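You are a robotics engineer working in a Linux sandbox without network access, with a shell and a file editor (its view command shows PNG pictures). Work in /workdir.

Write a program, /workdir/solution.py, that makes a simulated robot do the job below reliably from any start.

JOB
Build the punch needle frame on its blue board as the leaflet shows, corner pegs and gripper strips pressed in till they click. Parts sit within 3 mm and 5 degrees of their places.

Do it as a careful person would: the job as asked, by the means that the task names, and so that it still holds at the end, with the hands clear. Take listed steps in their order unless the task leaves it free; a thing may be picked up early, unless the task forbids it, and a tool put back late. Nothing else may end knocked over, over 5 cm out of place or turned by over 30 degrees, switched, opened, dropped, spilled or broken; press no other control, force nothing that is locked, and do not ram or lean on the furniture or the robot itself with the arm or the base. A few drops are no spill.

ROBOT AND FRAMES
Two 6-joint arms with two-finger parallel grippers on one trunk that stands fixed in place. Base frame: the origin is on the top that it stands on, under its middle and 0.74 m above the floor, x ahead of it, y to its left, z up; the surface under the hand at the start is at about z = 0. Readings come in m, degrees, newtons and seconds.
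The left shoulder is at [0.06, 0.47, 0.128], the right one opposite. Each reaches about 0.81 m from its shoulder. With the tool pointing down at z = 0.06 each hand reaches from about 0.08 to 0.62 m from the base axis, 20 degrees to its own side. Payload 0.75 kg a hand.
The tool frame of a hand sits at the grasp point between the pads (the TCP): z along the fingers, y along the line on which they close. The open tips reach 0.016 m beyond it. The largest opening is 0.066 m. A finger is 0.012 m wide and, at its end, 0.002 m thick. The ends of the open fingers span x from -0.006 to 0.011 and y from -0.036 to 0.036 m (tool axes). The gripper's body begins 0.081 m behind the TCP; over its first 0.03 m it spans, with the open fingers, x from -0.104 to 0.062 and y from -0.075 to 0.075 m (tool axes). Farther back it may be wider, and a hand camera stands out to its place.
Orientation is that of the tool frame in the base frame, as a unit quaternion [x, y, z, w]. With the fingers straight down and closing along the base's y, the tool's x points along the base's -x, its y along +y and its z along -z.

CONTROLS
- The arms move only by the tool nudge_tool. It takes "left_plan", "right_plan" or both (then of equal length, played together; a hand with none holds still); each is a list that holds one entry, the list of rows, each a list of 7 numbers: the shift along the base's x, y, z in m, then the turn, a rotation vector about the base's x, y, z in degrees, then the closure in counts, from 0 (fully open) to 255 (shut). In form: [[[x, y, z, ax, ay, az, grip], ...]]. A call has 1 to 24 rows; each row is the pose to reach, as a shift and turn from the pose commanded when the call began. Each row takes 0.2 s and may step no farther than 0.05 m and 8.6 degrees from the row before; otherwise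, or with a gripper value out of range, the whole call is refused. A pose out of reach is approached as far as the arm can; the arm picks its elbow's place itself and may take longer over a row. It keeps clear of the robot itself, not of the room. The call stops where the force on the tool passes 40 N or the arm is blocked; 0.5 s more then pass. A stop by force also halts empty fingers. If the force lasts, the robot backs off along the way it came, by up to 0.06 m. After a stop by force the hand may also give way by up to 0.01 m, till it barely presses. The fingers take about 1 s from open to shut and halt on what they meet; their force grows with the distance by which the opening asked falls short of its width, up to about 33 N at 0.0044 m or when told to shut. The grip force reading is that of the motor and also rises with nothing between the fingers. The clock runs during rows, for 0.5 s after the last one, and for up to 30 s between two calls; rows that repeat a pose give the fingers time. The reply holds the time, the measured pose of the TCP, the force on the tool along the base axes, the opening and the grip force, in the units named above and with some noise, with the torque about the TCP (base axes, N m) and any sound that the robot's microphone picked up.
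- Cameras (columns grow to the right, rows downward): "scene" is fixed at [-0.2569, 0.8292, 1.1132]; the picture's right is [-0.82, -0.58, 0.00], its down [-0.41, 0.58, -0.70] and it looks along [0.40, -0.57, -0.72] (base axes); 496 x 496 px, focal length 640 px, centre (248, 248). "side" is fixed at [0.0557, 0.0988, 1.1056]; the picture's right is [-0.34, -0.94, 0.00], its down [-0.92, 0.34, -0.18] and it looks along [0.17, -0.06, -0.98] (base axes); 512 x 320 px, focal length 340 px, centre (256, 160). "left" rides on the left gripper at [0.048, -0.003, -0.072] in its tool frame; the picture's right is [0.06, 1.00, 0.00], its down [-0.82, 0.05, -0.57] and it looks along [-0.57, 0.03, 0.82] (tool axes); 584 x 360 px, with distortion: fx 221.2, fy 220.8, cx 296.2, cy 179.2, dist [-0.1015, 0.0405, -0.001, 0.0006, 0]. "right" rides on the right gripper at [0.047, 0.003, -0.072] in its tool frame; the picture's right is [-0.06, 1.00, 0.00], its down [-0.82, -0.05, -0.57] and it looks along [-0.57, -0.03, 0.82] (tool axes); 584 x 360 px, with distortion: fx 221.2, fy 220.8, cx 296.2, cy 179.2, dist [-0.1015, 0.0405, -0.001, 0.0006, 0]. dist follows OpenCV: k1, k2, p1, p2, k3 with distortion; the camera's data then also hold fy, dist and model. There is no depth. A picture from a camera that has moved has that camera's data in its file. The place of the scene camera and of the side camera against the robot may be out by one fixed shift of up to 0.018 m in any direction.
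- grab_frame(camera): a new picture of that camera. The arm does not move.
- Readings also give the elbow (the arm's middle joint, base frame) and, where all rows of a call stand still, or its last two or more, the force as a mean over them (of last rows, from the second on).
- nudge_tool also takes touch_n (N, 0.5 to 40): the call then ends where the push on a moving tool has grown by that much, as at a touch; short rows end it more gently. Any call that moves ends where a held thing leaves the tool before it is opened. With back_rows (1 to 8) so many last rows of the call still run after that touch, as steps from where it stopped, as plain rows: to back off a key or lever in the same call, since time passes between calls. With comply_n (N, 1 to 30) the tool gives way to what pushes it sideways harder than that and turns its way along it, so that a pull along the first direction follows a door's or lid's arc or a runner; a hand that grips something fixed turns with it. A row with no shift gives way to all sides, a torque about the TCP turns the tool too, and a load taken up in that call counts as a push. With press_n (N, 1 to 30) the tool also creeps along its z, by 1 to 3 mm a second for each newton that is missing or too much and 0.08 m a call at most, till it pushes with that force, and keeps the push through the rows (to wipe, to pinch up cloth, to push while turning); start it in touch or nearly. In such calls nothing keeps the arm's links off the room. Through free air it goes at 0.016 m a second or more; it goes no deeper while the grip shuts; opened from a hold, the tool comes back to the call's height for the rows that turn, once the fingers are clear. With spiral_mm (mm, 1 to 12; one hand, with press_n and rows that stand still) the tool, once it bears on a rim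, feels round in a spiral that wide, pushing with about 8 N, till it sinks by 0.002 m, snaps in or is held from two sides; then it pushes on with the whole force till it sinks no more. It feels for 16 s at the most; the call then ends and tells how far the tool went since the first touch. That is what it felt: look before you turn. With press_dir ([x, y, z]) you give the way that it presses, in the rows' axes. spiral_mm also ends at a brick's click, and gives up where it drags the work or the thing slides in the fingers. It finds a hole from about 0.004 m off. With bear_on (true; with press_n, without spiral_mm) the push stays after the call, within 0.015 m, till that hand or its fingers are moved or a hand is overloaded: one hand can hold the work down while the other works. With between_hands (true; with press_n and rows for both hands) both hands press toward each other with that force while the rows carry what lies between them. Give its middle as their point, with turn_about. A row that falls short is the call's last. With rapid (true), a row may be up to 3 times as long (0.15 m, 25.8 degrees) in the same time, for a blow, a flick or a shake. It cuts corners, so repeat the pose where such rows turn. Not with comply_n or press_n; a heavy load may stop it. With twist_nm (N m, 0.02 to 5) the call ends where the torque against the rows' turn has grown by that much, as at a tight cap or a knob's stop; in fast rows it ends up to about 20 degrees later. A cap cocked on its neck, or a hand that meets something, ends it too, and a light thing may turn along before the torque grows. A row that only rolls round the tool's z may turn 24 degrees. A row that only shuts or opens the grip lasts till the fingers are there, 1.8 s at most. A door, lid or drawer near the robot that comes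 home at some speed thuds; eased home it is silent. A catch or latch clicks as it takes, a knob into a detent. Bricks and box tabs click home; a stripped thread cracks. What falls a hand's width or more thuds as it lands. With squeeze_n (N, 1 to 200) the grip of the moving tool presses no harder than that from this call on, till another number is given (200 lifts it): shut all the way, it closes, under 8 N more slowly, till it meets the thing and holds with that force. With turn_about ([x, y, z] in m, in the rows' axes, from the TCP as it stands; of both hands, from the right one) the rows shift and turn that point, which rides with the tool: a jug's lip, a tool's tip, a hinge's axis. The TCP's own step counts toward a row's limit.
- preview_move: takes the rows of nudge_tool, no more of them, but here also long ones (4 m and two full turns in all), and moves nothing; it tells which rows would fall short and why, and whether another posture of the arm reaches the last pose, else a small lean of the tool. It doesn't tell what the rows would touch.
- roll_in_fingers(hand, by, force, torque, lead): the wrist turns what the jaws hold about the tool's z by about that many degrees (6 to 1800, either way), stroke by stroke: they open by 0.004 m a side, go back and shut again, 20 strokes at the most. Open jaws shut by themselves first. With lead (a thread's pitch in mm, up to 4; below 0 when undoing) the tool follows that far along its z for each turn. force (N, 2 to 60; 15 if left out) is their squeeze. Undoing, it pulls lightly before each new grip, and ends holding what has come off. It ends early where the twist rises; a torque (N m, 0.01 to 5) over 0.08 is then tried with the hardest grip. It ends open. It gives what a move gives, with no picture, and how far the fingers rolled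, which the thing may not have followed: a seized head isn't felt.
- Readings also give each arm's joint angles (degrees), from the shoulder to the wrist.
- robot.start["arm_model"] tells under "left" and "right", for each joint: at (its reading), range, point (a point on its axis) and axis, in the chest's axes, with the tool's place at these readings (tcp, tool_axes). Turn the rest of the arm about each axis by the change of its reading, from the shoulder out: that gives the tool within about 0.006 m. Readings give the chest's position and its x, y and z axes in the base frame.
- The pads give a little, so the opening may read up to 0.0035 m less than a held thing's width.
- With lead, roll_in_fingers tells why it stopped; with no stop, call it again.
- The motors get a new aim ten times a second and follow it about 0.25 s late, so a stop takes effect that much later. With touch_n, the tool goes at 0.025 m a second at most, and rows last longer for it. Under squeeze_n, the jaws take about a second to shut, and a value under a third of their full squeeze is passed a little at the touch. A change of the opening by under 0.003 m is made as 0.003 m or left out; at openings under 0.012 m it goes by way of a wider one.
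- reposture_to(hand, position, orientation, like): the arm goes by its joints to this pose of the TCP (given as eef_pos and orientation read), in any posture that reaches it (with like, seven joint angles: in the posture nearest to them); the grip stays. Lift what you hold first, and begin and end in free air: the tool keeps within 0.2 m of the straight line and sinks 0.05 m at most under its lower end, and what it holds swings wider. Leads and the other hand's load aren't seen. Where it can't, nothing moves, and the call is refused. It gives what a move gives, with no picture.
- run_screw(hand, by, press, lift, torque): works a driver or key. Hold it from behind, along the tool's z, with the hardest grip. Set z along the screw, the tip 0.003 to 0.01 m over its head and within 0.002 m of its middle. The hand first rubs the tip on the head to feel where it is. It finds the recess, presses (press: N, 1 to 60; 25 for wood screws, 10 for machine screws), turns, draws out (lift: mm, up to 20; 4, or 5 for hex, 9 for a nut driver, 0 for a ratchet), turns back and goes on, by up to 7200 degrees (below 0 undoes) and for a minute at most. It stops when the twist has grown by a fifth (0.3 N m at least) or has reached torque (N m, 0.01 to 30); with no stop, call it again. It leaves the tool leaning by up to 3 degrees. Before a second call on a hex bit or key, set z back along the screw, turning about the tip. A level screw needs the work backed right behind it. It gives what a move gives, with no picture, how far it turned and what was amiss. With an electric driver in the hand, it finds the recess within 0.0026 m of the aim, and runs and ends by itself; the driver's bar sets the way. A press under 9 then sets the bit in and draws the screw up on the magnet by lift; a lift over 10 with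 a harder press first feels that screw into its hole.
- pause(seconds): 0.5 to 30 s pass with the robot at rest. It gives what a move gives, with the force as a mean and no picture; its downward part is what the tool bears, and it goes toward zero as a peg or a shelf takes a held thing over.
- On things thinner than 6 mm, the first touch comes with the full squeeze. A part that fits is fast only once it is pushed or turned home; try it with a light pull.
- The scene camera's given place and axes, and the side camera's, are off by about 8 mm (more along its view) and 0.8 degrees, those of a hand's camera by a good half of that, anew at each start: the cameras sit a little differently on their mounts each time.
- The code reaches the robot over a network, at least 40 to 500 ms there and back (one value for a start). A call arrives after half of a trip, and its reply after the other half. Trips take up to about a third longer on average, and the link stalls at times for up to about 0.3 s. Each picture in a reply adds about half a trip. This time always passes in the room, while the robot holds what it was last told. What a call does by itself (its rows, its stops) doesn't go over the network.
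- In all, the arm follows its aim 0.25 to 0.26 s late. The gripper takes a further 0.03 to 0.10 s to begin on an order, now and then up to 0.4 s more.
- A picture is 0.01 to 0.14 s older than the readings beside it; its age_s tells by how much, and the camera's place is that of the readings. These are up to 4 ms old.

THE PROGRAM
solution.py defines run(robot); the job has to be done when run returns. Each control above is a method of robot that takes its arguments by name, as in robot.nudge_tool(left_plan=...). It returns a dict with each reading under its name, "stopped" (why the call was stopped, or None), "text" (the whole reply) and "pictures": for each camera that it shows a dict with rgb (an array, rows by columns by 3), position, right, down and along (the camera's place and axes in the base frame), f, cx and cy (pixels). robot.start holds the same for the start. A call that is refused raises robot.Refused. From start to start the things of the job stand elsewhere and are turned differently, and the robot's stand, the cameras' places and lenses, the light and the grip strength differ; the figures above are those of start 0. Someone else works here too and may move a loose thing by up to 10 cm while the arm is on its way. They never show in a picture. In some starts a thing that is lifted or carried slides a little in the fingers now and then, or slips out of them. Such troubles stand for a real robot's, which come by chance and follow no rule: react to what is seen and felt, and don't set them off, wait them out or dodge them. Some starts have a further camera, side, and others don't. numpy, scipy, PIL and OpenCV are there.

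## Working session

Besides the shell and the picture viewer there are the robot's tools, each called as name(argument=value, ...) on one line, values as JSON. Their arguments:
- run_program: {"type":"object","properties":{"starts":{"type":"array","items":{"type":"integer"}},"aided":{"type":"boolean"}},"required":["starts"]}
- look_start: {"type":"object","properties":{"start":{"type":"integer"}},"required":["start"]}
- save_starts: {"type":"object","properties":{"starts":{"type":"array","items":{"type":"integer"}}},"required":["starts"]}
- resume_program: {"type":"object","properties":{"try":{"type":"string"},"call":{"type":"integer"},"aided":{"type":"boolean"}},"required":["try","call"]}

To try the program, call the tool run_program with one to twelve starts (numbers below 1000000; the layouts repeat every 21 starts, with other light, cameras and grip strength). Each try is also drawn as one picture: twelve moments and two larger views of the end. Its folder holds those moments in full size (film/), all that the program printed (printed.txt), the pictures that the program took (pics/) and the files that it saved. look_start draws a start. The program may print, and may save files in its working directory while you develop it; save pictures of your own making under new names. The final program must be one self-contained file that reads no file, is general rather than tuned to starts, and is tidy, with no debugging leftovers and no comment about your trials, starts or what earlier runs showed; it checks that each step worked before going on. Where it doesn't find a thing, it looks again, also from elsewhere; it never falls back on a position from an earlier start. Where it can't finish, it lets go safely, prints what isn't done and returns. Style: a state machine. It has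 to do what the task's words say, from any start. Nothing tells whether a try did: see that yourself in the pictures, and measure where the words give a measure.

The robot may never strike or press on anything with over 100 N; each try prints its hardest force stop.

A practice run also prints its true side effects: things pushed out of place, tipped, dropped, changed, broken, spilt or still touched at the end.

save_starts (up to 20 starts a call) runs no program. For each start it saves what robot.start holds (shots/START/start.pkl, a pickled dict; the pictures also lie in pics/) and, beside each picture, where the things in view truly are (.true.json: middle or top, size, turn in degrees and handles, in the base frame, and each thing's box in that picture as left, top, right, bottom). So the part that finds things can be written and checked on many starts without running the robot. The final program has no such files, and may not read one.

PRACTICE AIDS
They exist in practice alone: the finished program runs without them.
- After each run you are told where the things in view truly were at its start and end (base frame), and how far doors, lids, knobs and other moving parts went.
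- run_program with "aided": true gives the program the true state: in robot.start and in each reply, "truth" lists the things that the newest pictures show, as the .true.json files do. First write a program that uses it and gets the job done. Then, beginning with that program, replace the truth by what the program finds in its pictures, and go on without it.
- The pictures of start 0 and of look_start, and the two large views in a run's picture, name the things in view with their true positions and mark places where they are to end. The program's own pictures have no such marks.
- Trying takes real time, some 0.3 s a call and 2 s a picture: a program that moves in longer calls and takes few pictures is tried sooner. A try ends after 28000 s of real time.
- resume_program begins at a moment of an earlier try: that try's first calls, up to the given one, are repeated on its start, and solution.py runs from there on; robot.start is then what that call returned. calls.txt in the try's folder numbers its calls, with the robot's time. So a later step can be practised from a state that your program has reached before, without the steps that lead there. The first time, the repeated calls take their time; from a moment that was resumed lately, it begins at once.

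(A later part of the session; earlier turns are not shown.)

```bash
cd /workdir; cat src/a_math.py src/b_shapes.py
```

```text
import itertools
from dataclasses import dataclass, field

import cv2
import numpy as np
from scipy.spatial.transform import Rotation

cv2.setNumThreads(1)

# ------------------------------------------------------------------ poses

X, Y, Z = np.eye(3)
DOWN = np.diag([-1.0, 1.0, -1.0])
DEG = np.pi / 180
norm = np.linalg.norm


def unit(v):
    return v / np.maximum(norm(v, axis=-1, keepdims=True), 1e-12)


def wrap(angle):
    return (angle + np.pi) % (2 * np.pi) - np.pi


def skew(v):
    return np.array([[0, -v[2], v[1]], [v[2], 0, -v[0]], [-v[1], v[0], 0]])


def turn(rotvec):
    return cv2.Rodrigues(np.asarray(rotvec, float).reshape(3, 1))[0]


def turn_of(R):
    return Rotation.from_matrix(R).as_rotvec()


def swing(a, b):
    """The shortest turn that takes the unit vector a to b, as a rotation vector."""
    axis = np.cross(a, b)
    return unit(axis) * np.arctan2(norm(axis), a @ b)


def pose(p=(0, 0, 0), R=np.eye(3)):
    T = np.eye(4)
    T[:3, :3], T[:3, 3] = R, p
    return T


def flat(x, y, z, yaw):
    return pose((x, y, z), turn(Z * yaw))


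def heading(T):
    return np.arctan2(T[1, 0], T[0, 0])


def inverse(T):
    return pose(-T[:3, :3].T @ T[:3, 3], T[:3, :3].T)


def carry(T, points):
    return np.asarray(points) @ T[:3, :3].T + T[:3, 3]


def shifted(T, shift):
    return pose(T[:3, 3] + shift, T[:3, :3])


def nudged(T, step):
    """T after a shift (step[:3]) and a turn about its own origin (step[3:])."""
    return pose(T[:3, 3] + step[:3], turn(step[3:]) @ T[:3, :3])


def step_between(A, B):
    return np.r_[B[:3, 3] - A[:3, 3], turn_of(B[:3, :3] @ A[:3, :3].T)]


def twists(point, R=np.eye(3)):
    """Maps a shift and a turn about `point`, in the axes R, to a twist about the origin."""
    out = np.zeros((6, 6))
    out[:3, :3] = out[3:, 3:] = R
    out[:3, 3:] = skew(point) @ R
    return out

# ------------------------------------------------------------------ shapes

FELT, WOOD, ORANGE, RED, GREEN, BROWN, ROBOT, OTHER = range(8)

BOARD_TOP = 0.008
FELT_HALF = np.array([0.1408, 0.4262])
BOARD_HALF = np.array([0.145, 0.43])
RACK_CENTRE, RACK_HALF, RACK_PITCH = np.array([-0.013, -0.3855, 0.0195]), np.array([0.1073, 0.015, 0.0115]), 0.058
BAR_WIDTH, BAR_HEIGHT, NOTCH_WIDTH, HOLE_RADIUS = 0.030, 0.024, 0.0308, 0.0042
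LONG_NOTCH, SHORT_NOTCH = 0.100, 0.080
GROOVE_WIDTH, GROOVE_DEPTH = 0.0155, 0.005
STRIP_WIDTH, STRIP_HEIGHT, PIN_HEIGHT = 0.014, 0.012, 0.002
HEAD_RADIUS, HEAD_LENGTH, SHANK_RADIUS, SHANK_LENGTH = 0.009, 0.014, 0.004, 0.021
FINGER_TIP = np.array([0.0035, 0.0, 0.0155])
SAMPLE_STEP = 0.002


class Shape:
    """Points on a thing's edges, each with its tangent and the normals of the two faces that meet there,
    and the boxes that the thing fills."""

    def __init__(self, stuff):
        self.stuff = stuff
        self.samples, self.boxes = [], []

    def edge(self, a, b, first, second, outline=True, stuff=None):
        a, b = np.array(a, float), np.array(b, float)
        count = max(2, round(norm(b - a) / SAMPLE_STEP))
        for i in range(count):
            self.samples.append((a + (b - a) * (i + 0.5) / count, unit(b - a), first, second, outline,
                                 self.stuff if stuff is None else stuff, i - count // 2, norm(b - a) / count))

    def ring(self, centre, radius, first, facing, outline, count=16):
        for i in range(count):
            out = turn(Z * 2 * np.pi * i / count) @ X
            self.samples.append((centre + radius * out, np.cross(Z, out), first, facing * out, outline,
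                                 self.stuff, i, 4 * np.pi * radius / count))

    def prism(self, profile, width, centre=(0, 0, 0), stuff=None):
        """A profile in x and z, anticlockwise, drawn out along y."""
        corners = np.array([(x, 0, z) for x, z in profile]) + centre
        ends = np.roll(corners, -1, axis=0)
        normals = np.cross(Y, unit(ends - corners))
        for a, b, normal, earlier in zip(corners, ends, normals, np.roll(normals, 1, axis=0)):
            for side in (Y, -Y):
                self.edge(a + side * width / 2, b + side * width / 2, normal, side, stuff=stuff)
            self.edge(a - Y * width / 2, a + Y * width / 2, normal, earlier, np.cross(normal, earlier)[1] > 0, stuff)

    def block(self, half, centre=(0, 0, 0), stuff=None):
        x, y, z = half
        self.prism([(-x, -z), (x, -z), (x, z), (-x, z)], 2 * y, centre, stuff)
        self.boxes.append(np.r_[np.subtract(centre, half), np.add(centre, half)])

    def done(self, low, high):
        (self.point, self.tangent, self.first, self.second,
         self.outline, self.stuffs, self.rank, self.spacing) = map(np.array, zip(*self.samples))
        self.boxes, self.low, self.high = np.array(self.boxes), np.array(low), np.array(high)
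        self.corners = np.array(list(itertools.product(*zip(low, high))))
        return self

    def seen_from(self, eye):
        """The edge points, their tangents and their outward directions, and which of them face the eye
        and lie on the outline."""
        sight = unit(eye - self.point)
        a, b = (sight * self.first).sum(1), (sight * self.second).sum(1)
        outline = self.outline & (a * b <= 0)
        shown = (np.maximum(a, b) > 0) & (outline | (np.minimum(abs(a), abs(b)) > 0.15))
        return self.point, self.tangent, self.first + self.second, shown, outline

    def hides(self, points, eye, margin):
        ray = eye - points
        ray[abs(ray) < 1e-9] = 1e-9
        a = (self.boxes[:, :3] - margin - points[:, None]) / ray[:, None]
        b = (self.boxes[:, 3:] + margin - points[:, None]) / ray[:, None]
        enter, leave = np.minimum(a, b).max(2), np.maximum(a, b).min(2)
        return ((leave > np.maximum(enter, 0)) & (enter < 1)).any(1)

    def distance(self, points):
        """From each point to the thing, below zero inside it."""
        gap = np.maximum(self.boxes[:, :3] - points[:, None], points[:, None] - self.boxes[:, 3:])
        return (norm(np.maximum(gap, 0), axis=2) + np.minimum(gap.max(2), 0)).min(1)


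class PegShape(Shape):
    """A peg along z, head up, with its origin under the head."""

    PROFILE = ((HEAD_LENGTH, 0.0075), (HEAD_LENGTH - 0.0015, HEAD_RADIUS), (0.001, HEAD_RADIUS), (0, 0.008),
               (0, SHANK_RADIUS), (0.001 - SHANK_LENGTH, SHANK_RADIUS), (-SHANK_LENGTH, 0.003))

    def __init__(self):
        super().__init__(BROWN)
        slopes = [np.array([0.0, 1.0])] + [unit(np.array([z0 - z1, r1 - r0]))
                                           for (z0, r0), (z1, r1) in zip(self.PROFILE, self.PROFILE[1:])] + [np.array([0.0, -1.0])]
        self.flanks = []
        for i, (z, radius) in enumerate(self.PROFILE):
            if i != 4:
                count = 28 if radius > 0.005 else 14
                for k in range(count):
                    out = turn(Z * 2 * np.pi * k / count) @ X
                    first, second = (s[0] * out + s[1] * Z for s in slopes[i:i + 2])
                    self.samples.append((z * Z + radius * out, np.cross(Z, out), first, second, True, BROWN, k, 0.004))
        self.rims = len(self.samples)
        for top, bottom, radius in ((HEAD_LENGTH - 0.002, 0.002, HEAD_RADIUS), (-0.002, 0.002 - SHANK_LENGTH, SHANK_RADIUS)):
            for side in (1, -1):
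                for k, z in enumerate(np.arange(bottom, top + 1e-4, 0.002)):
                    self.samples.append((z * Z, Z, X, X, True, BROWN, k, 0.004))
                    self.flanks.append(side * radius)
        self.flanks = np.array(self.flanks)
        self.cylinders = ((0.0005, HEAD_LENGTH - 0.0005, HEAD_RADIUS), (0.0005 - SHANK_LENGTH, 0.001, SHANK_RADIUS))
        self.done((-HEAD_RADIUS, -HEAD_RADIUS, -SHANK_LENGTH), (HEAD_RADIUS, HEAD_RADIUS, HEAD_LENGTH))

    def seen_from(self, eye):
        point, tangent, outward, _, outline = super().seen_from(eye)
        point, toward = point.copy(), unit(eye * [1, 1, 0])
        lean = np.minimum(abs(self.flanks) / max(norm(eye[:2]), 1e-6), 1)
        out = np.outer(lean, toward) + np.outer(np.sign(self.flanks) * np.sqrt(1 - lean ** 2), np.cross(Z, toward))
        point[self.rims:] += out * abs(self.flanks)[:, None]
        outward[self.rims:], outline[self.rims:] = out, lean < 0.9
        return point, tangent, outward, outline, outline

    def hides(self, points, eye, margin):
        ray, hit = eye - points, np.zeros(len(points), bool)
        for bottom, top, radius in self.cylinders:
            ends = np.sort((np.array([bottom - margin, top + margin]) - points[:, 2:]) / (ray[:, 2:] + 1e-12), axis=1)
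            enter, leave = np.maximum(ends[:, 0], 0), np.minimum(ends[:, 1], 1)
            nearest = -(points[:, :2] * ray[:, :2]).sum(1) / ((ray[:, :2] ** 2).sum(1) + 1e-12)
            at = points + np.clip(nearest, enter, leave)[:, None] * ray
            hit |= (enter < leave) & (norm(at[:, :2], axis=1) < radius + margin)
        return hit

    def distance(self, points):
        gaps = [np.c_[norm(points[:, :2], axis=1) - radius, np.maximum(bottom - points[:, 2], points[:, 2] - top)]
                for bottom, top, radius in self.cylinders]
        return np.min([norm(np.maximum(g, 0), axis=1) + np.minimum(g.max(1), 0) for g in gaps], axis=0)


def bar_shape(stuff, length, notch, notches_up, groove):
    shape = Shape(stuff)
    end, w, h = length / 2, BAR_WIDTH / 2, BAR_HEIGHT / 2
    a, b = notch - NOTCH_WIDTH / 2, notch + NOTCH_WIDTH / 2
    profile = [(-end, -h), (end, -h), (end, h), (b, h), (b, 0), (a, 0), (a, h), (-a, h), (-a, 0), (-b, 0), (-b, h), (-end, h)]
    shape.prism(profile if notches_up else [(-x, -z) for x, z in profile], BAR_WIDTH)
    x, y, floor = groove / 2, GROOVE_WIDTH / 2, h - GROOVE_DEPTH
    low, high = (-h, 0) if notches_up else (0, h)
    boxes = [(-a, -w, -h, a, w, floor)]
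    for s in (1, -1):
        shape.edge((-x, s * y, h), (x, s * y, h), Z, -s * Y, False)
        shape.edge((s * x, -y, h), (s * x, y, h), Z, -s * X, False)
        shape.ring(np.array([s * notch, 0, high]), HOLE_RADIUS, Z, -1, False)
        boxes += [(-a, s * y, floor, a, s * w, h), (s * x, -w, floor, s * a, w, h),
                  (s * a, -w, low, s * b, w, high), (s * b, -w, -h, s * end, w, h)]
    shape.boxes = [np.r_[np.minimum(box[:3], box[3:]), np.maximum(box[:3], box[3:])] for box in boxes]
    return shape.done((-end, -w, -h), (end, w, h))


def strip_shape(stuff, length):
    shape, half = Shape(stuff), np.array([length, STRIP_WIDTH, STRIP_HEIGHT]) / 2
    shape.block(half)
    return shape.done(-half, half)


def board_shape():
    shape = Shape(WOOD)
    x, y = FELT_HALF
    for s in (1, -1):
        shape.edge((-x, s * y, BOARD_TOP), (x, s * y, BOARD_TOP), Z + s * Y / 99, -Z + s * Y / 99, stuff=FELT)
        shape.edge((s * x, -y, BOARD_TOP), (s * x, y, BOARD_TOP), Z + s * X / 99, -Z + s * X / 99, stuff=FELT)
    shape.block(RACK_HALF, RACK_CENTRE)
    for i in range(4):
        shape.ring(RACK_CENTRE + ((i - 1.5) * RACK_PITCH, 0, RACK_HALF[2]), 0.0046, Z, -1, False)
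    return shape.done((*-BOARD_HALF, 0), (*BOARD_HALF, RACK_CENTRE[2] + RACK_HALF[2]))


def finger_lines(width, side):
    """One finger's edges in the tool frame: far inner root, far tip, near tip, outer tip and outer shoulder."""
    far, near = np.array([-0.0014, width / 2, 0.0155]), np.array([0.0084, width / 2, 0.0155])
    outer = near + 0.002 * Y
    return np.array([far + 0.085 * np.array([-0.367, 0.103, -1]), far, near, outer,
                     outer + 0.036 * np.array([0.2, 0.438, -1])]) * [1, side, 1]


def finger_shape(width):
    shape = Shape(ROBOT)
    for side in (1, -1):
        root, far, near, outer, shoulder = finger_lines(width, side)
        for a, b, span, out in ((far, root, (0.05, 0.65), -side * Y), (far, near, (0.15, 0.85), -side * Y),
                                (outer, shoulder, (0.06, 0.72), X + Z)):
            shape.edge(a + (b - a) * span[0], a + (b - a) * span[1], out / 99 + Z, out / 99 - Z)
    shape.boxes = np.zeros((0, 6))
    return shape.done((-0.03, -0.05, -0.05), (0.02, 0.05, 0.02))


SHAPES = {"board": board_shape(), "peg": PegShape(),
          "long bar": bar_shape(WOOD, 0.26, LONG_NOTCH, True, 0.1515),
          "short bar": bar_shape(ORANGE, 0.22, SHORT_NOTCH, False, 0.1113),
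          "long strip": strip_shape(RED, 0.15), "short strip": strip_shape(GREEN, 0.11)}
KIT = {"long bar": 2, "short bar": 2, "long strip": 2, "short strip": 2, "peg": 4}
```

```bash
cd /workdir; cat src/c_arm.py src/d_vision.py
```

```text
# ------------------------------------------------------------------ arms

FULL_OPENING = 0.066
JOINT_LOW = np.array([-170, -85, 8, -110, 14, -168]) * DEG
JOINT_HIGH = np.array([170, 78, 160, 110, 122, 168]) * DEG
PLAY = np.array([0.2, 0.7, 0.35, 0.15, 0.3, 0.22]) * DEG
LINK_WEIGHTS = (7.8, 4.9, 3.9, 5.9)


class Chain:
    """Waist, shoulder, elbow and a ball wrist; all angles are zero with the arm straight up."""

    def __init__(self, model, chest):
        point = np.array(model["point"]) + chest
        self.shoulder = point[1]
        self.upper = norm(point[3] - point[1])
        self.fore = norm(point[5] - point[3])
        self.hand = norm(model["tcp"] + chest - point[5])

    def forward(self, q):
        """The tool's pose, and a point on and the direction of each joint's axis."""
        R, p = np.eye(3), self.shoulder
        points, axes = [], []
        for angle, axis, length in zip(q, (Z, Y, Y, Z, Y, Z), (0, self.upper, self.fore, 0, 0, self.hand)):
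            points.append(p)
            axes.append(R @ axis)
            R = R @ turn(axis * angle)
            p = p + R[:, 2] * length
        return pose(p, R), np.array(points), np.array(axes)

    def inverse(self, T):
        w = T[:3, 3] - self.hand * T[:3, 2] - self.shoulder
        a, b = self.upper, self.fore
        elbow = np.arccos(np.clip((w @ w - a * a - b * b) / (2 * a * b), -1, 1))
        waist = np.arctan2(w[1], w[0])
        lift = np.arctan2(norm(w[:2]), w[2]) - np.arctan2(b * np.sin(elbow), a + b * np.cos(elbow))
        R = (turn(Z * waist) @ turn(Y * (lift + elbow))).T @ T[:3, :3]
        return np.array([waist, lift, elbow, np.arctan2(R[1, 2], R[0, 2]),
                         np.arccos(np.clip(R[2, 2], -1, 1)), np.arctan2(R[2, 1], -R[2, 0])])

    def margin(self, T):
        """How far the posture for T is from the nearest joint limit, as an angle."""
        q = self.inverse(T)
        room = np.minimum(q - JOINT_LOW, JOINT_HIGH - q)
        room[2] -= 10 * DEG
        return room.min()

    def gravity(self, q):
        T, p, axes = self.forward(q)
        centres = np.array([(p[1] + p[2]) / 2, (p[2] + p[3]) / 2, p[4], (p[4] + T[:3, 3]) / 2])
        torque = np.zeros(6)
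        for joint, first in ((1, 0), (2, 1), (3, 3), (4, 3)):
            lever = np.dot(LINK_WEIGHTS[first:], centres[first:] - p[joint])
            torque[joint] = lever[0] * axes[joint, 1] - lever[1] * axes[joint, 0]
        return torque


def spread(T):
    """Splits a tool's orientation into its lean from straight down and its yaw."""
    lean = swing(-Z, T[:3, 2])
    return lean, heading(turn(-lean) @ T[:3, :3] @ DOWN)


def pointing(yaw, lean=(0, 0, 0)):
    return turn(lean) @ turn(Z * yaw) @ DOWN


class Arm:
    """Moves one arm in the terms of its own readings, making up for the friction in its joints."""

    def __init__(self, robot, name):
        self.robot, self.name = robot, name
        start = robot.start
        self.chain = Chain(start["arm_model"][name], np.array(start["chest position"]))
        self.lead = np.zeros(6)
        self.grip = 0
        self.read(start)

    def read(self, reply):
        self.reply = reply
        R = Rotation.from_quat(reply[self.name + "_orientation"]).as_matrix()
        self.T = pose(reply[self.name + "_eef_pos"], R)
        self.q = self.chain.inverse(self.T)
        self.width = reply[self.name + "_grip_width"]
        self.force = np.array(reply.get(self.name + "_mean force", reply[self.name + "_ft_force"]))

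    def send(self, steps, **options):
        """Plays shifts and turns from the present command."""
        rows = [[*map(float, s[:3]), *map(float, s[3:] / DEG), int(self.grip)] for s in steps]
        self.read(self.robot.nudge_tool(**{self.name + "_plan": [rows]}, **options))
        return self.reply

    def rest(self, seconds=0.5):
        self.read(self.robot.pause(seconds=seconds))

    def follow(self, postures, hold=1, **options):
        """Runs through the postures; each joint's command leads by the play in the way it turns."""
        before, lead = self.q, self.lead
        origin = self.chain.forward(before + lead)[0]
        steps, last, way = [], before, np.zeros(6)
        for q in postures:
            moving = abs(q - last) > 0.03 * DEG
            way = np.where(moving, np.sign(q - last), way)
            lead = np.where(moving, way * PLAY, lead)
            last = np.where(moving, q, last)
            steps.append(step_between(origin, self.chain.forward(q + lead)[0]))
        reply = self.send(steps + steps[-1:] * hold, **options)
        left_over = np.clip(postures[-1] + lead - self.q, -PLAY, PLAY)
        self.lead = np.where(abs(self.q - before) > 0.5 * DEG, lead, left_over)
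        return reply

    def line(self, start, goal, stride, stride_turn=5.8 * DEG):
        """Postures along a straight way between two poses, turning the way the wrist allows."""
        (lean0, yaw0), (lean1, yaw1) = spread(start), spread(goal)
        q0, q1 = self.chain.inverse(start), self.chain.inverse(goal)
        expected = (q1[0] - q1[5]) - (q0[0] - q0[5])
        swept = expected + wrap(yaw1 - yaw0 - expected)
        shift = goal[:3, 3] - start[:3, 3]
        count = int(max(norm(shift) / stride, (abs(swept) + norm(lean1 - lean0)) / stride_turn)) + 1
        return [self.chain.inverse(pose(start[:3, 3] + s * shift, pointing(yaw0 + s * swept, lean0 + s * (lean1 - lean0))))
                for s in np.arange(1, count + 1) / count]

    def travel(self, goals, stride=0.03, **options):
        """Goes through the poses on straight lines; false if something stopped the arm."""
        postures = []
        for start, goal in zip([self.T, *goals], goals):
            postures += self.line(start, goal, stride)
        for part in np.array_split(postures, len(postures) // 22 + 1):
            if self.follow(part, **options)["stopped"]:
                return False
        return True

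    def set_opening(self, width, **options):
        self.grip = round(255 * (1 - np.clip(width / FULL_OPENING, 0, 1)))
        return self.send([np.zeros(6)] * 2, **options)

# ------------------------------------------------------------------ pictures


def lookup(image, pixels):
    pixels = pixels.astype(np.float32)
    return cv2.remap(image, pixels[..., 0], pixels[..., 1], cv2.INTER_LINEAR, borderMode=cv2.BORDER_REPLICATE)


class Picture:
    """One frame of a hand camera, with the joint angles and the opening that it was taken at."""

    def __init__(self, frame, hand, q, width):
        self.hand, self.q, self.width = hand, q, width
        self.focal = np.array([frame["f"], frame.get("fy", frame["f"])])
        self.centre = np.array([frame["cx"], frame["cy"]])
        self.dist = np.array(frame.get("dist", np.zeros(5)))
        self.rgb = frame["rgb"]
        self.size = np.array(self.rgb.shape[1::-1])
        self.tone = cv2.GaussianBlur(np.sqrt(self.rgb.astype(np.float32) + 4), (0, 0), 0.6)
        self.chances = self.room = self.camera = None
        self.matches = {}

    def project(self, points):
        """Pixels of points in the camera's frame."""
        xy = points[..., :2] / np.maximum(points[..., 2:], 1e-4)
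        k1, k2, p1, p2, k3 = self.dist
        x, y = xy[..., 0], xy[..., 1]
        r2 = np.minimum(x * x + y * y, 5)
        skewed = np.stack([2 * p1 * x * y + p2 * (r2 + 2 * x * x), p1 * (r2 + 2 * y * y) + 2 * p2 * x * y], -1)
        return (xy * (1 + r2 * (k1 + r2 * (k2 + r2 * k3)))[..., None] + skewed) * self.focal + self.centre

    def mask_fingers(self, mount):
        """Notes for each pixel how far it is from the fingers and from the picture's border."""
        free = np.ones(self.rgb.shape[:2], np.uint8)
        for side in (1, -1):
            corners = finger_lines(self.width, side)
            corners = np.vstack([corners, corners[-1] + side * 0.12 * Y])
            pixels = self.project(carry(inverse(mount), np.linspace(corners[:-1], corners[1:], 8, axis=1).reshape(-1, 3)))
            pixels = np.vstack([pixels, (pixels[-1, 0], 900), (pixels[0, 0], 900)])
            cv2.fillPoly(free, [pixels.round().astype(np.int32)], 0)
        free[[0, -1]] = free[:, [0, -1]] = 0
        self.room = cv2.distanceTransform(free, cv2.DIST_L2, 3)

    def room_at(self, points):
        """The room round the pixels of points in the camera's frame; zero where they don't show."""
        pixels = np.clip(self.project(points), 0, self.size - 1).round().astype(int)
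        ahead = (points[..., 2] > 0.02) & (norm(points[..., :2], axis=-1) < 2.1 * points[..., 2])
        return self.room[pixels[..., 1], pixels[..., 0]] * ahead


class Palette:
    """Tells the materials by their colours, taken against the felt's so that a camera's tint drops out.

    A colour is its log brightness, log red over green and log blue over green. Each row gives a material,
    a weight, a mean colour and the lower triangle of the root of its covariance."""

    SHADES = (
        (FELT, 0.25, (-0.31, 0.04, -0.03), (0.174, 0.001, 0.040, 0.003, -0.018, 0.028)),
        (FELT, 1.75, (0.01, 0.01, 0.00), (0.124, 0.003, 0.032, 0.001, -0.014, 0.017)),
        (WOOD, 0.15, (0.15, 0.58, -0.75), (0.239, -0.019, 0.037, 0.042, -0.044, 0.047)),
        (WOOD, 1.64, (0.64, 0.50, -0.65), (0.133, -0.018, 0.030, 0.029, -0.033, 0.035)),
        (WOOD, 0.21, (0.24, 0.49, -0.62), (0.186, -0.008, 0.038, 0.001, -0.054, 0.032)),
        (ORANGE, 0.32, (-0.05, 0.80, -0.89), (0.314, -0.025, 0.037, 0.013, -0.056, 0.097)),
        (ORANGE, 0.68, (0.30, 0.72, -0.67), (0.200, -0.064, 0.048, 0.083, -0.094, 0.059)),
        (RED, 0.10, (-0.40, 1.36, -0.32), (0.207, -0.041, 0.083, 0.035, -0.052, 0.068)),
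        (RED, 0.90, (0.05, 1.23, -0.32), (0.122, -0.051, 0.067, 0.009, -0.011, 0.022)),
        (GREEN, 0.12, (-0.24, 0.04, -0.96), (0.176, -0.006, 0.034, 0.018, -0.024, 0.068)),
        (GREEN, 0.88, (0.10, 0.09, -0.85), (0.126, 0.002, 0.021, 0.014, 0.035, 0.064)),
        (BROWN, 0.22, (-0.19, 0.53, -0.46), (0.371, -0.047, 0.095, 0.040, -0.153, 0.061)),
        (BROWN, 0.78, (-0.02, 0.56, -0.45), (0.233, -0.012, 0.055, 0.011, -0.072, 0.035)),
        (ROBOT, 0.60, (-0.82, 0.36, -0.32), (0.208, -0.032, 0.036, 0.040, -0.024, 0.043)),
        (ROBOT, 0.40, (-0.38, 0.28, -0.23), (0.219, -0.009, 0.028, 0.002, -0.027, 0.036)),
        (OTHER, 1.26, (0.00, 0.59, -0.68), (0.150, -0.018, 0.029, 0.056, -0.083, 0.052)),
        (OTHER, 0.24, (0.25, 0.47, -0.41), (0.199, -0.034, 0.041, 0.061, -0.058, 0.048)),
        (OTHER, 1.00, (0.77, 0.32, -0.33), (0.270, -0.024, 0.029, 0.035, -0.027, 0.025)),
        (OTHER, 0.30, (0.27, 0.53, -1.11), (0.217, -0.022, 0.023, 0.024, -0.043, 0.097)),
    )
    AXES = np.array([[1 / 3, 1 / 3, 1 / 3], [1, -1, 0], [0, -1, 1]], np.float32)
    LOW, STEP, CELLS = np.array([-1.6, -0.3, -1.5]), np.array([0.1, 0.02, 0.02]), (30, 100, 90)

    def __init__(self):
        colours = self.LOW + self.STEP * np.indices(self.CELLS).reshape(3, -1).T
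        density = np.zeros((OTHER + 1, len(colours)))
        density[OTHER] = 1.0
        for stuff, weight, mean, triangle in self.SHADES:
            root = np.zeros((3, 3))
            root[np.tril_indices(3)] = triangle
            squares = (((colours - mean) @ np.linalg.inv(root).T) ** 2).sum(1)
            density[stuff] += weight / np.linalg.det(root) * (1 + squares / 9) ** -6
        self.table = (255 * density / density.sum(0)).astype(np.uint8)
        self.felts = {}

    def classify(self, picture):
        colour = np.log(cv2.GaussianBlur(picture.rgb.astype(np.float32), (0, 0), 0.7) + 6) @ self.AXES.T
        sample = colour[::3, ::3].reshape(-1, 3)
        blue = sample[(sample[:, 2] - sample[:, 1] > 0.18) & (sample[:, 0] > 3.4)]
        felts = self.felts.setdefault(picture.hand, [])
        if len(blue) > 1000 and len(felts) < 15:
            felts.append(np.median(blue, axis=0))
        felt = np.median(felts, axis=0) if felts else np.array([4.3, -0.22, 0.19])
        cell = np.clip((colour - (felt + self.LOW - self.STEP / 2)) / self.STEP, 0, np.array(self.CELLS) - 1).astype(np.int32)
        picture.chances = self.table[:OTHER, np.ravel_multi_index(np.moveaxis(cell, 2, 0), self.CELLS)]


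@dataclass
class Match:
    """How a shape fits a picture: the step to its best pose, what the edges tell about it, and how well they agree."""
    step: np.ndarray
    information: np.ndarray
    count: int
    edges: float
    fill: float
    pixels: np.ndarray
    agrees: np.ndarray

    @property
    def quality(self):
        return self.edges * min(1.0, self.fill / 0.6)


class Outline:
    """The edge points of one shape that a camera can see."""

    def __init__(self, picture, camera, shape, T, screens, own=False):
        self.picture, self.to_camera, self.T = picture, inverse(camera), T
        eye = carry(inverse(T), camera[:3, 3])
        point, tangent, outward, shown, outline = shape.seen_from(eye)
        local = carry(self.to_camera @ T, point)
        skip = np.ceil(3.5 * norm(local, axis=1) / picture.focal[0] / shape.spacing).astype(int)
        keep = shown & (shape.rank % skip == 0) & (local[:, 2] < 0.5)
        if own:
            pixels = picture.project(local)
            keep, outline = (pixels > 6).all(1) & (pixels < picture.size - 6).all(1), np.ones(len(point), bool)
        else:
            keep &= picture.room_at(local) > 3
            keep[keep] = ~shape.hides(point[keep], eye, -2e-4)
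        for other, pose_of_other, margin in screens:
            into = inverse(pose_of_other)
            keep[keep] = ~other.hides(carry(into @ T, point[keep]), carry(into, camera[:3, 3]), margin)
        self.point, self.tangent, self.outward = point[keep], tangent[keep], outward[keep]
        self.outline, self.stuff = outline[keep], shape.stuffs[keep]
        self.count = int(keep.sum())
        crosswise = abs(self.tangent[:, np.argmax(shape.high - shape.low)]) < 0.7
        self.weight = np.where(crosswise, np.clip(0.5 * (~crosswise).sum() / max(crosswise.sum(), 1), 1, 4), 1.0)

    def place(self, step):
        """Pixels, outward normals, and how far each pixel moves along its normal with the shape's step."""
        T = nudged(self.T, step)
        M = self.to_camera @ T
        local = carry(M, self.point)
        moved = self.picture.project(local + 1e-5 * np.r_[np.zeros((1, 3)), self.to_camera[:3, :3].T][:, None])
        pixels, slope = moved[0], np.moveaxis(moved[1:] - moved[0], 0, 2) / 1e-5
        along = unit(np.einsum("nij,nj->ni", slope, self.tangent @ T[:3, :3].T))
        normal = np.c_[-along[:, 1], along[:, 0]]
        pull = np.einsum("ni,nij->nj", normal, slope)
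        sign = np.where((pull * (self.outward @ T[:3, :3].T)).sum(1) < 0, -1.0, 1.0)[:, None]
        pull *= sign
        return pixels, normal * sign, np.c_[pull, np.cross(self.point @ T[:3, :3].T, pull)]

    def scan(self, pixels, normal, reach):
        """The strength of edges along each normal, in steps of half a pixel."""
        offsets = np.arange(-reach - 0.5, reach + 0.6, 0.5)
        tone = lookup(self.picture.tone, pixels[:, None] + normal[:, None] * offsets[:, None])
        return norm(tone[:, 2:] - tone[:, :-2], axis=2)

    def likeness(self, pixels, normal, offsets, stuffs):
        """How much the pixels along each normal look like that point's stuff."""
        out = np.zeros((self.count, len(offsets)), np.float32)
        for stuff in np.unique(stuffs):
            mine = stuffs == stuff
            out[mine] = lookup(self.picture.chances[stuff], pixels[mine, None] + normal[mine, None] * offsets[:, None])
        return out / 255

    def search(self, step, cover, rng):
        """The likeliest step, found by drawing from the covariance and scoring edges and colours."""
        pixels, normal, slope = self.place(step)
        sway = np.sqrt(np.einsum("ni,ij,nj->n", slope, cover, slope))
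        reach = int(np.clip(3 * np.percentile(sway, 90), 2, 45))
        side = int(np.clip(reach / 2, 2, 8))
        inside = np.cumsum(self.likeness(pixels, normal, np.arange(-reach - side, reach + side + 0.1, 0.5), self.stuff), axis=1)
        contrast = (2 * inside[:, 2 * side:-2 * side] - inside[:, :-4 * side] - inside[:, 4 * side:]) / (2 * side)
        strength = self.scan(pixels, normal, reach)
        peaks = strength >= cv2.dilate(strength, np.ones((1, 3)))
        peaks = (peaks * strength / (strength + 0.5)).astype(np.float32)
        root = np.linalg.cholesky(cover + 1e-14 * np.eye(6))
        start = np.linalg.solve(root, step)
        mean, scale, rows = start, np.eye(6), np.arange(self.count)
        for blur in (max(reach / 6, 1), max(reach / 14, 0.8), 0.7, 0.5):
            ridge = cv2.GaussianBlur(peaks, (8 * int(blur + 1) + 1, 1), 2 * blur) * np.sqrt(2 * np.pi) * 2 * min(blur, 1.5)
            score = (np.minimum(ridge, 1) * 0.6 + contrast * self.outline[:, None]) * self.weight[:, None] / self.weight.sum()
            tries = mean + np.r_[np.zeros((1, 6)), rng.standard_normal((199, 6))] @ scale.T
            column = np.rint(2 * ((tries - start) @ (slope @ root).T + reach)).astype(int)
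            gain = (score[rows, np.clip(column, 0, 4 * reach)] * (abs(column - 2 * reach) <= 2 * reach)).sum(1)
            best = tries[np.argsort(0.006 * (tries ** 2).sum(1) - gain)[:14]]
            mean, scale = best[0], np.linalg.cholesky(np.cov(best.T) + 0.08 * scale @ scale.T)
        return root @ mean, reach

    def fit(self, cover, rng):
        """The best of as many searches as the doubt about the pose calls for."""
        matches = []
        while True:
            step, reach = self.search(np.zeros(6), cover, rng)
            if reach > 10:
                step = self.search(step, cover / 4, rng)[0]
            matches.append(self.refine(step, cover))
            best = max(matches, key=lambda m: m.quality - 0.002 * m.step @ np.linalg.solve(cover, m.step))
            if len(matches) >= (reach // 12 + 1 if best.quality > 0.9 else reach // 3):
                return best

    def refine(self, step, cover):
        """Draws the shape onto the nearest edges. Blur may make the whole outline a little wider or narrower."""
        rows, swell = np.arange(self.count), 0.0
        depths = np.array([-1.5, -2.5, -3.5])
        pixels, normal, _ = self.place(step)
        veiled = self.likeness(pixels, normal, depths, np.full(self.count, ROBOT)).min(1) > 0.6
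        trust = self.weight * ((self.stuff == ROBOT) | ~veiled)
        for reach, tolerance in ((3, 1.2), (2.5, 0.7), (2, 0.5), (2, 0.4)):
            pixels, normal, slope = self.place(step)
            strength = self.scan(pixels, normal, reach)
            offsets = np.arange(-reach, reach + 0.1, 0.5)[1:-1]
            left, middle, right = strength[:, :-2], strength[:, 1:-1], strength[:, 2:]
            merit = (middle >= left) * (middle > right) * middle * np.exp(-(offsets / reach) ** 2)
            k = merit.argmax(1)
            left, middle, right = left[rows, k], middle[rows, k], right[rows, k]
            found = merit[rows, k] > 0.2
            gap = np.where(found, offsets[k] + 0.25 * (left - right) / np.minimum(left - 2 * middle + right, -1e-6), 0)
            miss = gap - swell * self.outline
            weight = found * trust * middle / (middle + 0.5) / (1 + (miss / tolerance) ** 2)
            weight *= min(1, 30 / max(weight.sum(), 1)) / 0.4 ** 2
            target, rim = gap + slope @ step, weight * self.outline
            coupling, firmness = slope.T @ rim, rim.sum() + 1 / 0.25 ** 2
            information = slope.T @ (slope * weight[:, None]) - np.outer(coupling, coupling) / firmness
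            pull = slope.T @ (weight * target) - coupling * (rim @ target) / firmness
            step = cover @ np.linalg.solve(np.eye(6) + information @ cover, pull)
            swell = rim @ (target - slope @ step) / firmness
        agrees = found & (abs(miss) < 0.9)
        share, rim = trust * np.where(self.outline, 1, 0.4) + 1e-9, trust * self.outline + 1e-9
        inner = self.likeness(pixels, normal, depths, self.stuff).max(1)
        return Match(step, information, int((trust > 0).sum()), share @ agrees / share.sum(), rim @ inner / rim.sum(), pixels, agrees)
```

```bash
cd /workdir; cat src/e_world.py src/f_find.py
```

```text
# ------------------------------------------------------------------ what is known

HANDS = ("left", "right")
OFFSET, SAG, BASE, TOOL, DRIFT, MOUNT = (slice(a, b) for a, b in ((0, 6), (6, 10), (10, 16), (16, 22), (22, 28), (28, 34)))
ARM_TERMS = 34


def six(shift, angle):
    return np.r_[np.broadcast_to(shift, 3), np.broadcast_to(angle, 3)].astype(float)


DRIFT_SPREAD = six(0.0003, 0.0012)
ARM_SPREAD = np.r_[0.012, 0.008, 0.012, 0.035, 0.035, 0.04, 0.001, 0.002, 0.005, 0.005,
                   six((0.006, 0.003, 0.002), (0.004, 0.008, 0.003)), six(0.0006, 0.003), DRIFT_SPREAD, six(0.005, 0.005)]
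MODEL_ERROR = np.diag(six(0.00015, 0.0015) ** 2)
GOOD, SURE = 0.65, 0.88
MOVED = {kind: six((0.004, 0.004, 0.002), (0.03, 0.03, 0.05)) for kind in KIT}
MOVED.update(board=six((0.003, 0.003, 0), (0, 0, 0.008)), peg=six((0.003, 0.003, 0.002), (0.1, 0.1, 0.2)))


def camera_pose(frame):
    u, _, v = np.linalg.svd(np.array([frame["right"], frame["down"], frame["along"]]).T)
    return pose(frame["position"], u @ v)


@dataclass(eq=False)
class Body:
    """The board or a part. T is its pose in the room, or in the tool frame of the hand that holds it."""
    kind: str
    slot: slice
    T: np.ndarray = None
    holder: str = None
    seen: int = -1
    missed: int = 0
    placed: bool = False
    pins_known: bool = False
    tries: int = 0

    @property
    def shape(self):
        return SHAPES[self.kind]


class World:
    """A Kalman filter over the errors of both arms and their cameras and the poses of the board and the parts."""

    def __init__(self, arms, start):
        self.chains = {h: arms[h].chain for h in HANDS}
        self.stated_mount = {h: inverse(arms[h].T) @ camera_pose(start["pictures"][h]) for h in HANDS}
        self.first = {h: i * ARM_TERMS for i, h in enumerate(HANDS)}
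        self.errors = {h: np.zeros(ARM_TERMS) for h in HANDS}
        self.last_q = {h: arms[h].q for h in HANDS}
        kinds = ["board"] + [kind for kind, count in KIT.items() for _ in range(count)]
        self.bodies = [Body(kind, slice(2 * ARM_TERMS + 6 * i, 2 * ARM_TERMS + 6 * i + 6)) for i, kind in enumerate(kinds)]
        self.board, self.parts = self.bodies[0], self.bodies[1:]
        self.P = np.diag(np.r_[ARM_SPREAD, ARM_SPREAD, np.zeros(6 * len(kinds))] ** 2)
        self.rng = np.random.default_rng(0)
        self.clock = 0

    def columns(self, hand, terms):
        return slice(self.first[hand] + terms.start, self.first[hand] + terms.stop)

    def tool(self, hand, q):
        """The tool's true pose at these readings, and its twist for each term of the state."""
        e, chain = self.errors[hand], self.chains[hand]
        load = chain.gravity(q)[1:5]
        T, points, axes = chain.forward(q + e[OFFSET] + np.r_[0, e[SAG] * load, 0])
        base = pose(chain.shoulder + e[BASE][:3], turn(e[BASE][3:])) @ pose(-chain.shoulder)
        T = nudged(base @ T @ nudged(np.eye(4), e[TOOL]), e[DRIFT])
        H = np.zeros((6, len(self.P)))
        H[:, self.columns(hand, OFFSET)] = joints = np.r_[np.cross(points, axes).T, axes.T]
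        H[:, self.columns(hand, SAG)] = joints[:, 1:5] * load
        H[:, self.columns(hand, BASE)] = twists(chain.shoulder)
        H[:, self.columns(hand, TOOL)] = twists(T[:3, 3], T[:3, :3])
        H[:, self.columns(hand, DRIFT)] = twists(T[:3, 3])
        return T, H

    def reading_for(self, hand, goal):
        """What the arm must read for the tool to be truly at the goal."""
        aim = goal
        for _ in range(4):
            aim = nudged(aim, step_between(self.tool(hand, self.chains[hand].inverse(aim))[0], goal))
        return aim

    def mount(self, hand):
        return nudged(self.stated_mount[hand], self.errors[hand][MOUNT])

    def camera(self, picture):
        T, H = self.tool(picture.hand, picture.q)
        C = T @ self.mount(picture.hand)
        H[:, self.columns(picture.hand, MOUNT)] = twists(C[:3, 3], T[:3, :3])
        return C, H

    def locate(self, body):
        """A body's pose in the room, and its twist for each term of the state."""
        parent, H = self.tool(body.holder, self.last_q[body.holder]) if body.holder else (np.eye(4), np.zeros((6, len(self.P))))
        T = parent @ body.T
        H[:, body.slot] = twists(T[:3, 3], parent[:3, :3])
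        return T, H

    def put(self, body, T, spread, holder=None):
        """Starts a body's estimate anew."""
        body.T, body.holder, body.missed = T, holder, 0
        self.P[body.slot, :] = self.P[:, body.slot] = 0
        self.loosen(body, spread)

    def loosen(self, body, spread):
        self.P[body.slot, body.slot] += np.diag(spread ** 2)

    def follow_arm(self, hand, q):
        """The part of the arm's error that no term explains is forgotten as the arm moves on."""
        keep = np.exp(-norm(q - self.last_q[hand]) / 0.4 - 0.01)
        drift = self.columns(hand, DRIFT)
        self.errors[hand][DRIFT] *= keep
        self.P[drift, :] *= keep
        self.P[:, drift] *= keep
        self.P[drift, drift] += np.diag(DRIFT_SPREAD ** 2) * (1 - keep ** 2)
        self.last_q[hand] = q

    def shift_state(self, change):
        for hand in HANDS:
            self.errors[hand] = self.errors[hand] + change[self.columns(hand, slice(0, ARM_TERMS))]
        for body in self.bodies:
            if body.T is not None:
                body.T = nudged(body.T, change[body.slot])

    def relation(self, picture, body):
        """The camera's and the body's pose, and the body's step against the camera for each term of the state."""
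        C, camera_terms = self.camera(picture)
        T, body_terms = self.locate(body) if body else self.tool(picture.hand, picture.q)
        return C, T, twists(-T[:3, 3]) @ (body_terms - camera_terms)

    def absorb(self, picture, body, match):
        """Corrects the state by a match that was made with the present covariance."""
        C, T, H = self.relation(picture, body)
        cross = self.P @ H.T
        cover = H @ cross + MODEL_ERROR
        wanted = inverse(C) @ nudged(T, (H @ cross) @ np.linalg.solve(cover, match.step))
        gain = np.linalg.solve(cover, cross.T).T
        self.shift_state(gain @ match.step)
        C, T, _ = self.relation(picture, body)
        self.shift_state(gain @ step_between(T, C @ wanted))
        self.P -= cross @ np.linalg.solve(np.eye(6) + match.information @ cover, match.information) @ cross.T
        self.P = (self.P + self.P.T) / 2

    def constrain(self, H, gap, spread, gate=np.inf):
        """Takes in that H times the state's error is `gap`, unless that is too unlikely."""
        cross = self.P @ H.T
        weigh = np.linalg.inv(H @ cross + np.diag(spread ** 2))
        if gap @ weigh @ gap > gate ** 2:
            return False
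        self.shift_state(cross @ weigh @ gap)
        self.P -= cross @ weigh @ cross.T
        return True

    def screens(self, body):
        """What may stand between a camera and the body."""
        return [(other.shape, self.locate(other)[0], -2e-4 if other.placed else 5e-4)
                for other in self.bodies if other is not body and other.T is not None]

    def match(self, picture, body, extra=None):
        """Fits a body (None for the camera's own fingers) to the picture; None where too little of it shows."""
        C, T, H = self.relation(picture, body)
        cover = H @ self.P @ H.T + MODEL_ERROR + (0 if extra is None else np.diag(extra ** 2))
        if body is None:
            outline = Outline(picture, C, finger_shape(picture.width), T, [], own=True)
        else:
            outline = Outline(picture, C, body.shape, T, self.screens(body))
        if outline.count < 12:
            return None
        match = outline.fit(cover, self.rng)
        return match if match.count >= max(12, outline.count / 3) else None

    def learn_mount(self, pictures):
        """Finds how one camera truly sits on its gripper from the outline of the fingers."""
        for picture in sorted(pictures, key=lambda p: -getattr(self.match(p, None), "quality", 0)):
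            match = self.match(picture, None)
            if match and match.quality > 0.85:
                self.absorb(picture, None, match)

    def observe(self, picture):
        """Fits all that the picture should show, the surest first, and notes what has moved or is gone."""
        self.clock += 1
        self.follow_arm(picture.hand, picture.q)
        picture.mask_fingers(self.mount(picture.hand))
        picture.matches = {}
        for body in sorted((b for b in self.bodies if b.T is not None), key=self.doubt):
            match = self.match(picture, body)
            if match is None:
                continue
            if match.quality < SURE:
                extra = MOVED[body.kind]
                wide = self.match(picture, body, extra)
                if wide and wide.count >= 20 and wide.quality > max(GOOD + 0.1, match.quality + 0.1):
                    self.loosen(body, extra)
                    match = wide
            picture.matches[body] = match
            if match.quality > GOOD:
                self.absorb(picture, body, match)
                self.lay_flat(body)
                body.seen, body.missed = self.clock, 0
            elif match.quality < 0.45 and match.count >= 20:
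                body.missed += 1
        picture.camera = self.camera(picture)[0]

    def doubt(self, body):
        """How far the body's middle may be off."""
        return np.sqrt(np.trace(self.P[body.slot, body.slot][:3, :3]))

    def on_felt(self, points, margin=0.0):
        return (abs(carry(inverse(self.board.T), points)[..., :2]) < FELT_HALF - margin).all(-1)

    def lay_flat(self, body):
        """A bar or a strip that is seen about level on the felt lies exactly so."""
        if body.holder or body.kind in ("board", "peg") or not self.on_felt(body.T[:3, 3], 0.015):
            return
        axis = np.argmax(abs(body.T[2, :3]))
        tilt = swing(body.T[:3, axis] * np.sign(body.T[2, axis]), Z)
        gap = np.r_[BOARD_TOP + body.shape.high[axis] - body.T[2, 3], tilt[:2]]
        H = np.eye(len(self.P))[body.slot][2:5]
        if abs(gap[0]) < 0.0015 and norm(tilt) < 0.03 and self.P[body.slot, body.slot][2, 2] > 0.00015 ** 2:
            self.constrain(H, gap, np.array([0.00015, 0.002, 0.002]), gate=4)

# ------------------------------------------------------------------ finding things


class TopView:
    """Pictures laid onto a map of the bench, the steepest and nearest view counting most."""

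    LOW, CELL, CELLS = np.array([-0.1, -0.76]), 0.002, (350, 740)

    def __init__(self, pictures):
        self.pictures = pictures
        self.points = np.zeros((*self.CELLS, 3), np.float32)
        self.points[..., :2] = self.LOW + self.CELL * np.moveaxis(np.indices(self.CELLS), 0, 2)

    def layers(self, heights, sources):
        """The maps of some images of each picture, taken at these heights, and where anything was seen."""
        self.points[..., 2] = heights
        sums, total = 0, np.zeros(self.CELLS, np.float32)
        for picture in self.pictures:
            local = carry(inverse(picture.camera).astype(np.float32), self.points)
            squared = (local ** 2).sum(2)
            pixels = picture.project(local)
            shown = (lookup(picture.room, pixels) > 2) & (local[..., 2] ** 2 > 0.2 * squared) & (local[..., 2] > 0)
            weight = (shown * (squared < 0.33) * (picture.camera[2, 3] / squared / 3) ** 6).astype(np.float32)
            sums = sums + weight * np.array([lookup(image, pixels) for image in sources(picture)])
            total += weight
        return sums / np.maximum(total, 1e-9) / 255, total > 1e-4

    def kernel(self, boxes, yaw, rim):
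        """Weights that sum to one inside the boxes (x0, x1, half width) and to minus one in a rim round them."""
        reach = int((max(np.hypot(max(-a, b), w) for a, b, w in boxes) + 1.5 * rim) / self.CELL) + 1
        u, v = np.tensordot(turn(-Z * yaw)[:2, :2], (np.indices((2 * reach + 1,) * 2) - reach) * self.CELL, 1)
        gap = np.min([np.maximum(np.maximum(a - u, u - b), abs(v) - w) for a, b, w in boxes], axis=0)
        inside, round_it = gap < 0, (gap > rim / 3) & (gap < rim)
        return (inside / inside.sum() - round_it / round_it.sum()).astype(np.float32)

    def peaks(self, scores, yaws, count, apart):
        """The best places as (score, x, y, yaw), given a map of scores for each yaw."""
        best, best_yaw = np.full(self.CELLS, -1, np.float32), np.zeros(self.CELLS)
        for yaw in yaws:
            score = scores(yaw)
            best_yaw[score > best] = yaw
            best = np.maximum(best, score)
        i, j = np.nonzero(best >= cv2.dilate(best, np.ones((2 * int(apart / self.CELL) + 1,) * 2)))
        order = np.argsort(-best[i, j])[:count]
        return [(best[a, b], *self.points[a, b, :2].astype(float), best_yaw[a, b]) for a, b in zip(i[order], j[order])]

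    def slide(self, layer, boxes, yaw, rim):
        return cv2.filter2D(layer.astype(np.float32), -1, self.kernel(boxes, yaw, rim), borderType=cv2.BORDER_REPLICATE)

    def shift(self, layer, by):
        move = np.float32([[1, 0, -by[1] / self.CELL], [0, 1, -by[0] / self.CELL]])
        return cv2.warpAffine(layer, move, layer.shape[::-1])


def ground(world, points, solids=()):
    """The height of the table, the board or the given flat-lying bodies under each point."""
    heights = BOARD_TOP * (abs(carry(inverse(world.board.T), points)[..., :2]) < BOARD_HALF).all(-1)
    for body in solids:
        local = carry(inverse(body.T), points)[..., :2]
        for box in body.shape.boxes:
            top = carry(body.T, (box[:3] + box[3:]) / 2)[2] + (box[5] - box[2]) / 2
            heights = np.maximum(heights, top * ((local > box[:2]) & (local < box[3:5])).all(-1))
    return heights


def resting(world, kind, x, y, yaw, solids=()):
    """The pose in which a part comes to rest there: a peg on its side, the others right way up."""
    shape, way = SHAPES[kind], turn(Z * yaw) @ X
    if kind == "peg":
        floor = ground(world, np.array([x, y, 0]) + way * HEAD_LENGTH / 2, solids)
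        return flat(x, y, floor + HEAD_RADIUS, yaw) @ pose(R=turn(Y * np.pi / 2))
    along = np.linspace(-1, 1, 40) * shape.high[0]
    floor = ground(world, np.array([x, y, 0]) + np.outer(along, way), solids)
    slopes = (floor[None, 20:] - floor[:20, None]) / (along[None, 20:] - along[:20, None])
    middles = floor[:20, None] - slopes * along[:20, None]
    best = np.unravel_index(middles.argmax(), middles.shape)
    return flat(x, y, middles[best] + shape.high[2], yaw) @ pose(R=turn(-Y * np.arctan(slopes[best])))


def find_board(world, pictures):
    top = TopView(pictures)
    (felt, wood), seen = top.layers(BOARD_TOP, lambda p: p.chances[[FELT, WOOD]])
    outline = [(-FELT_HALF[0], FELT_HALF[0], FELT_HALF[1])]
    score, x, y, yaw = top.peaks(lambda a: top.slide(np.where(seen, felt, 0.4), outline, a, 0.05), np.arange(-24, 25, 3) * DEG, 1, 0.01)[0]
    if score < 0.3:
        return False

    def rack_likeness(T):
        near = (abs(carry(inverse(T), top.points) - RACK_CENTRE)[..., :2] < RACK_HALF[:2] + (-0.02, 0.015)).all(-1)
        return wood[near].mean()

    T = max((flat(x, y, 0, yaw), flat(x, y, 0, yaw + np.pi)), key=lambda T: rack_likeness(T) + 0.15 * T[0, 0])
    world.put(world.board, T, six((0.015, 0.02, 0), (0, 0, 0.03)))
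    return True


def hole_likeness(picture):
    """Dark spots in light wood."""
    bright = picture.tone.sum(2)
    around = cv2.morphologyEx(bright, cv2.MORPH_CLOSE, cv2.getStructuringElement(cv2.MORPH_ELLIPSE, (15, 15)))
    wooden = cv2.morphologyEx(picture.chances[WOOD], cv2.MORPH_CLOSE, np.ones((13, 13)))
    return np.clip((1 - bright / around - 0.15) * 3, 0, 1) * wooden


def guesses(world, pictures, kind):
    """Likely places of parts of one kind, each as a list of poses to choose from."""
    top, shape = TopView(pictures), SHAPES[kind]
    solids = [] if "bar" in kind else [b for b in world.bodies if b.T is not None and not b.holder and b.kind in ("board", "long bar", "short bar")]
    heights = ground(world, top.points, solids) + (0.013 if "bar" in kind else 0.008)
    if kind == "peg":
        (brown,), _ = top.layers(heights, lambda p: [p.chances[BROWN]])
        outline = [(0, HEAD_LENGTH, HEAD_RADIUS), (-SHANK_LENGTH, 0, SHANK_RADIUS)]
        places = []
        for score, x, y, yaw in top.peaks(lambda a: top.slide(brown, outline, a, 0.007), np.arange(0, 360, 15) * DEG, 10, 0.008):
            if score > 0.2:
                lying = resting(world, kind, x, y, yaw, solids)
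                head = carry(lying, Z * HEAD_LENGTH / 2)
                places.append([pose(head, turn(Z * a * DEG)) @ pose(-head) @ lying for a in (0, 45, -45, 90, -90, 135, -135, 180)]
                              + [pose(head + Z * (HEAD_LENGTH - HEAD_RADIUS), DOWN)])
        return places + [[world.board.T @ pose(RACK_CENTRE + ((i - 1.5) * RACK_PITCH, 0, RACK_HALF[2]))] for i in range(4)]
    outline = [(shape.low[0], shape.high[0], shape.high[1])]
    (colour, holes), seen = top.layers(heights, lambda p: [p.chances[shape.stuff], hole_likeness(p) if kind == "long bar" else p.room * 0])
    if kind == "long bar":
        rack = (abs(carry(inverse(world.board.T), top.points) - RACK_CENTRE)[..., :2] < RACK_HALF[:2] + 0.008).all(-1)
        colour = np.where(seen & ~rack & world.on_felt(top.points, 0.004), colour, 0.1)
        holes = cv2.dilate(np.where(rack, 0, holes).astype(np.float32), np.ones((5, 5)))

    def scores(yaw):
        score = top.slide(colour, outline, yaw, 0.012)
        if kind == "long bar":
            half = turn(Z * yaw)[:2, 0] * LONG_NOTCH
            score += 0.6 * np.minimum(top.shift(holes, half), top.shift(holes, -half))
        return score

    return [[resting(world, kind, x, y, yaw, solids) @ pose(R=turn(X * a * DEG)) for a in ((0, 90, -90, 180) if "bar" in kind else (0,))]
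            for score, x, y, yaw in top.peaks(scores, np.arange(0, 180, 3) * DEG, 6, 0.012) if score > 0.2]


def put_to_test(world, pictures, part, T):
    """Fits a guess to the pictures that show it best; gives how well it fits, and the better pose."""
    screens = world.screens(part)

    def worth(picture):
        local = carry(inverse(picture.camera) @ T, part.shape.corners * 0.8)
        return (picture.room_at(local) > 3).mean() ** 2 / norm(local.mean(0)) ** 2

    cover = np.diag((six(0.002, (0.08, 0.08, 0.25)) if part.kind == "peg" else six((0.004, 0.004, 0.002), (0.04, 0.04, 0.04))) ** 2)
    qualities = []
    for picture in sorted(pictures, key=worth, reverse=True)[:4]:
        outline = Outline(picture, picture.camera, part.shape, T, screens)
        if outline.count >= 10 and len(qualities) < 3:
            match = outline.fit(cover, world.rng)
            qualities.append(match.quality)
            if match.quality > 0.5:
                T, cover = nudged(T, match.step), np.linalg.inv(np.linalg.inv(cover) + match.information) + np.diag(six(0.0007, 0.005) ** 2)
            elif len(qualities) == 2 and max(qualities) < 0.5:
                break
    return (np.mean(sorted(qualities)[-2:]) if qualities else 0), T


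def find_parts(world, pictures):
    """Looks in the pictures for the parts whose places aren't known."""
    for kind in KIT:
        lost = [part for part in world.parts if part.kind == kind and part.T is None]
        found = []
        for poses in guesses(world, pictures, kind) if lost else []:
            tests = []
            for T in poses:
                quality, T = put_to_test(world, pictures, lost[0], T)
                tests.append((quality - 0.04 * bool(tests), T))
                if quality > SURE:
                    break
            found.append(max(tests, key=lambda test: test[0]))
        for quality, T in sorted(found, key=lambda test: -test[0]):
            core = carry(T, np.linspace(0.6 * SHAPES[kind].low, 0.6 * SHAPES[kind].high, 5) * (Z if kind == "peg" else X))
            taken = any(other.shape.distance(carry(inverse(world.locate(other)[0]), core)).mean() < 0.002
                        for other in world.parts if other.kind == kind and other.T is not None)
            if lost and quality > GOOD and not taken:
                part = lost.pop()
                world.put(part, T, six(0.0015, 0.12 if kind == "peg" else 0.025))
                part.pins_known = part.placed = False
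```

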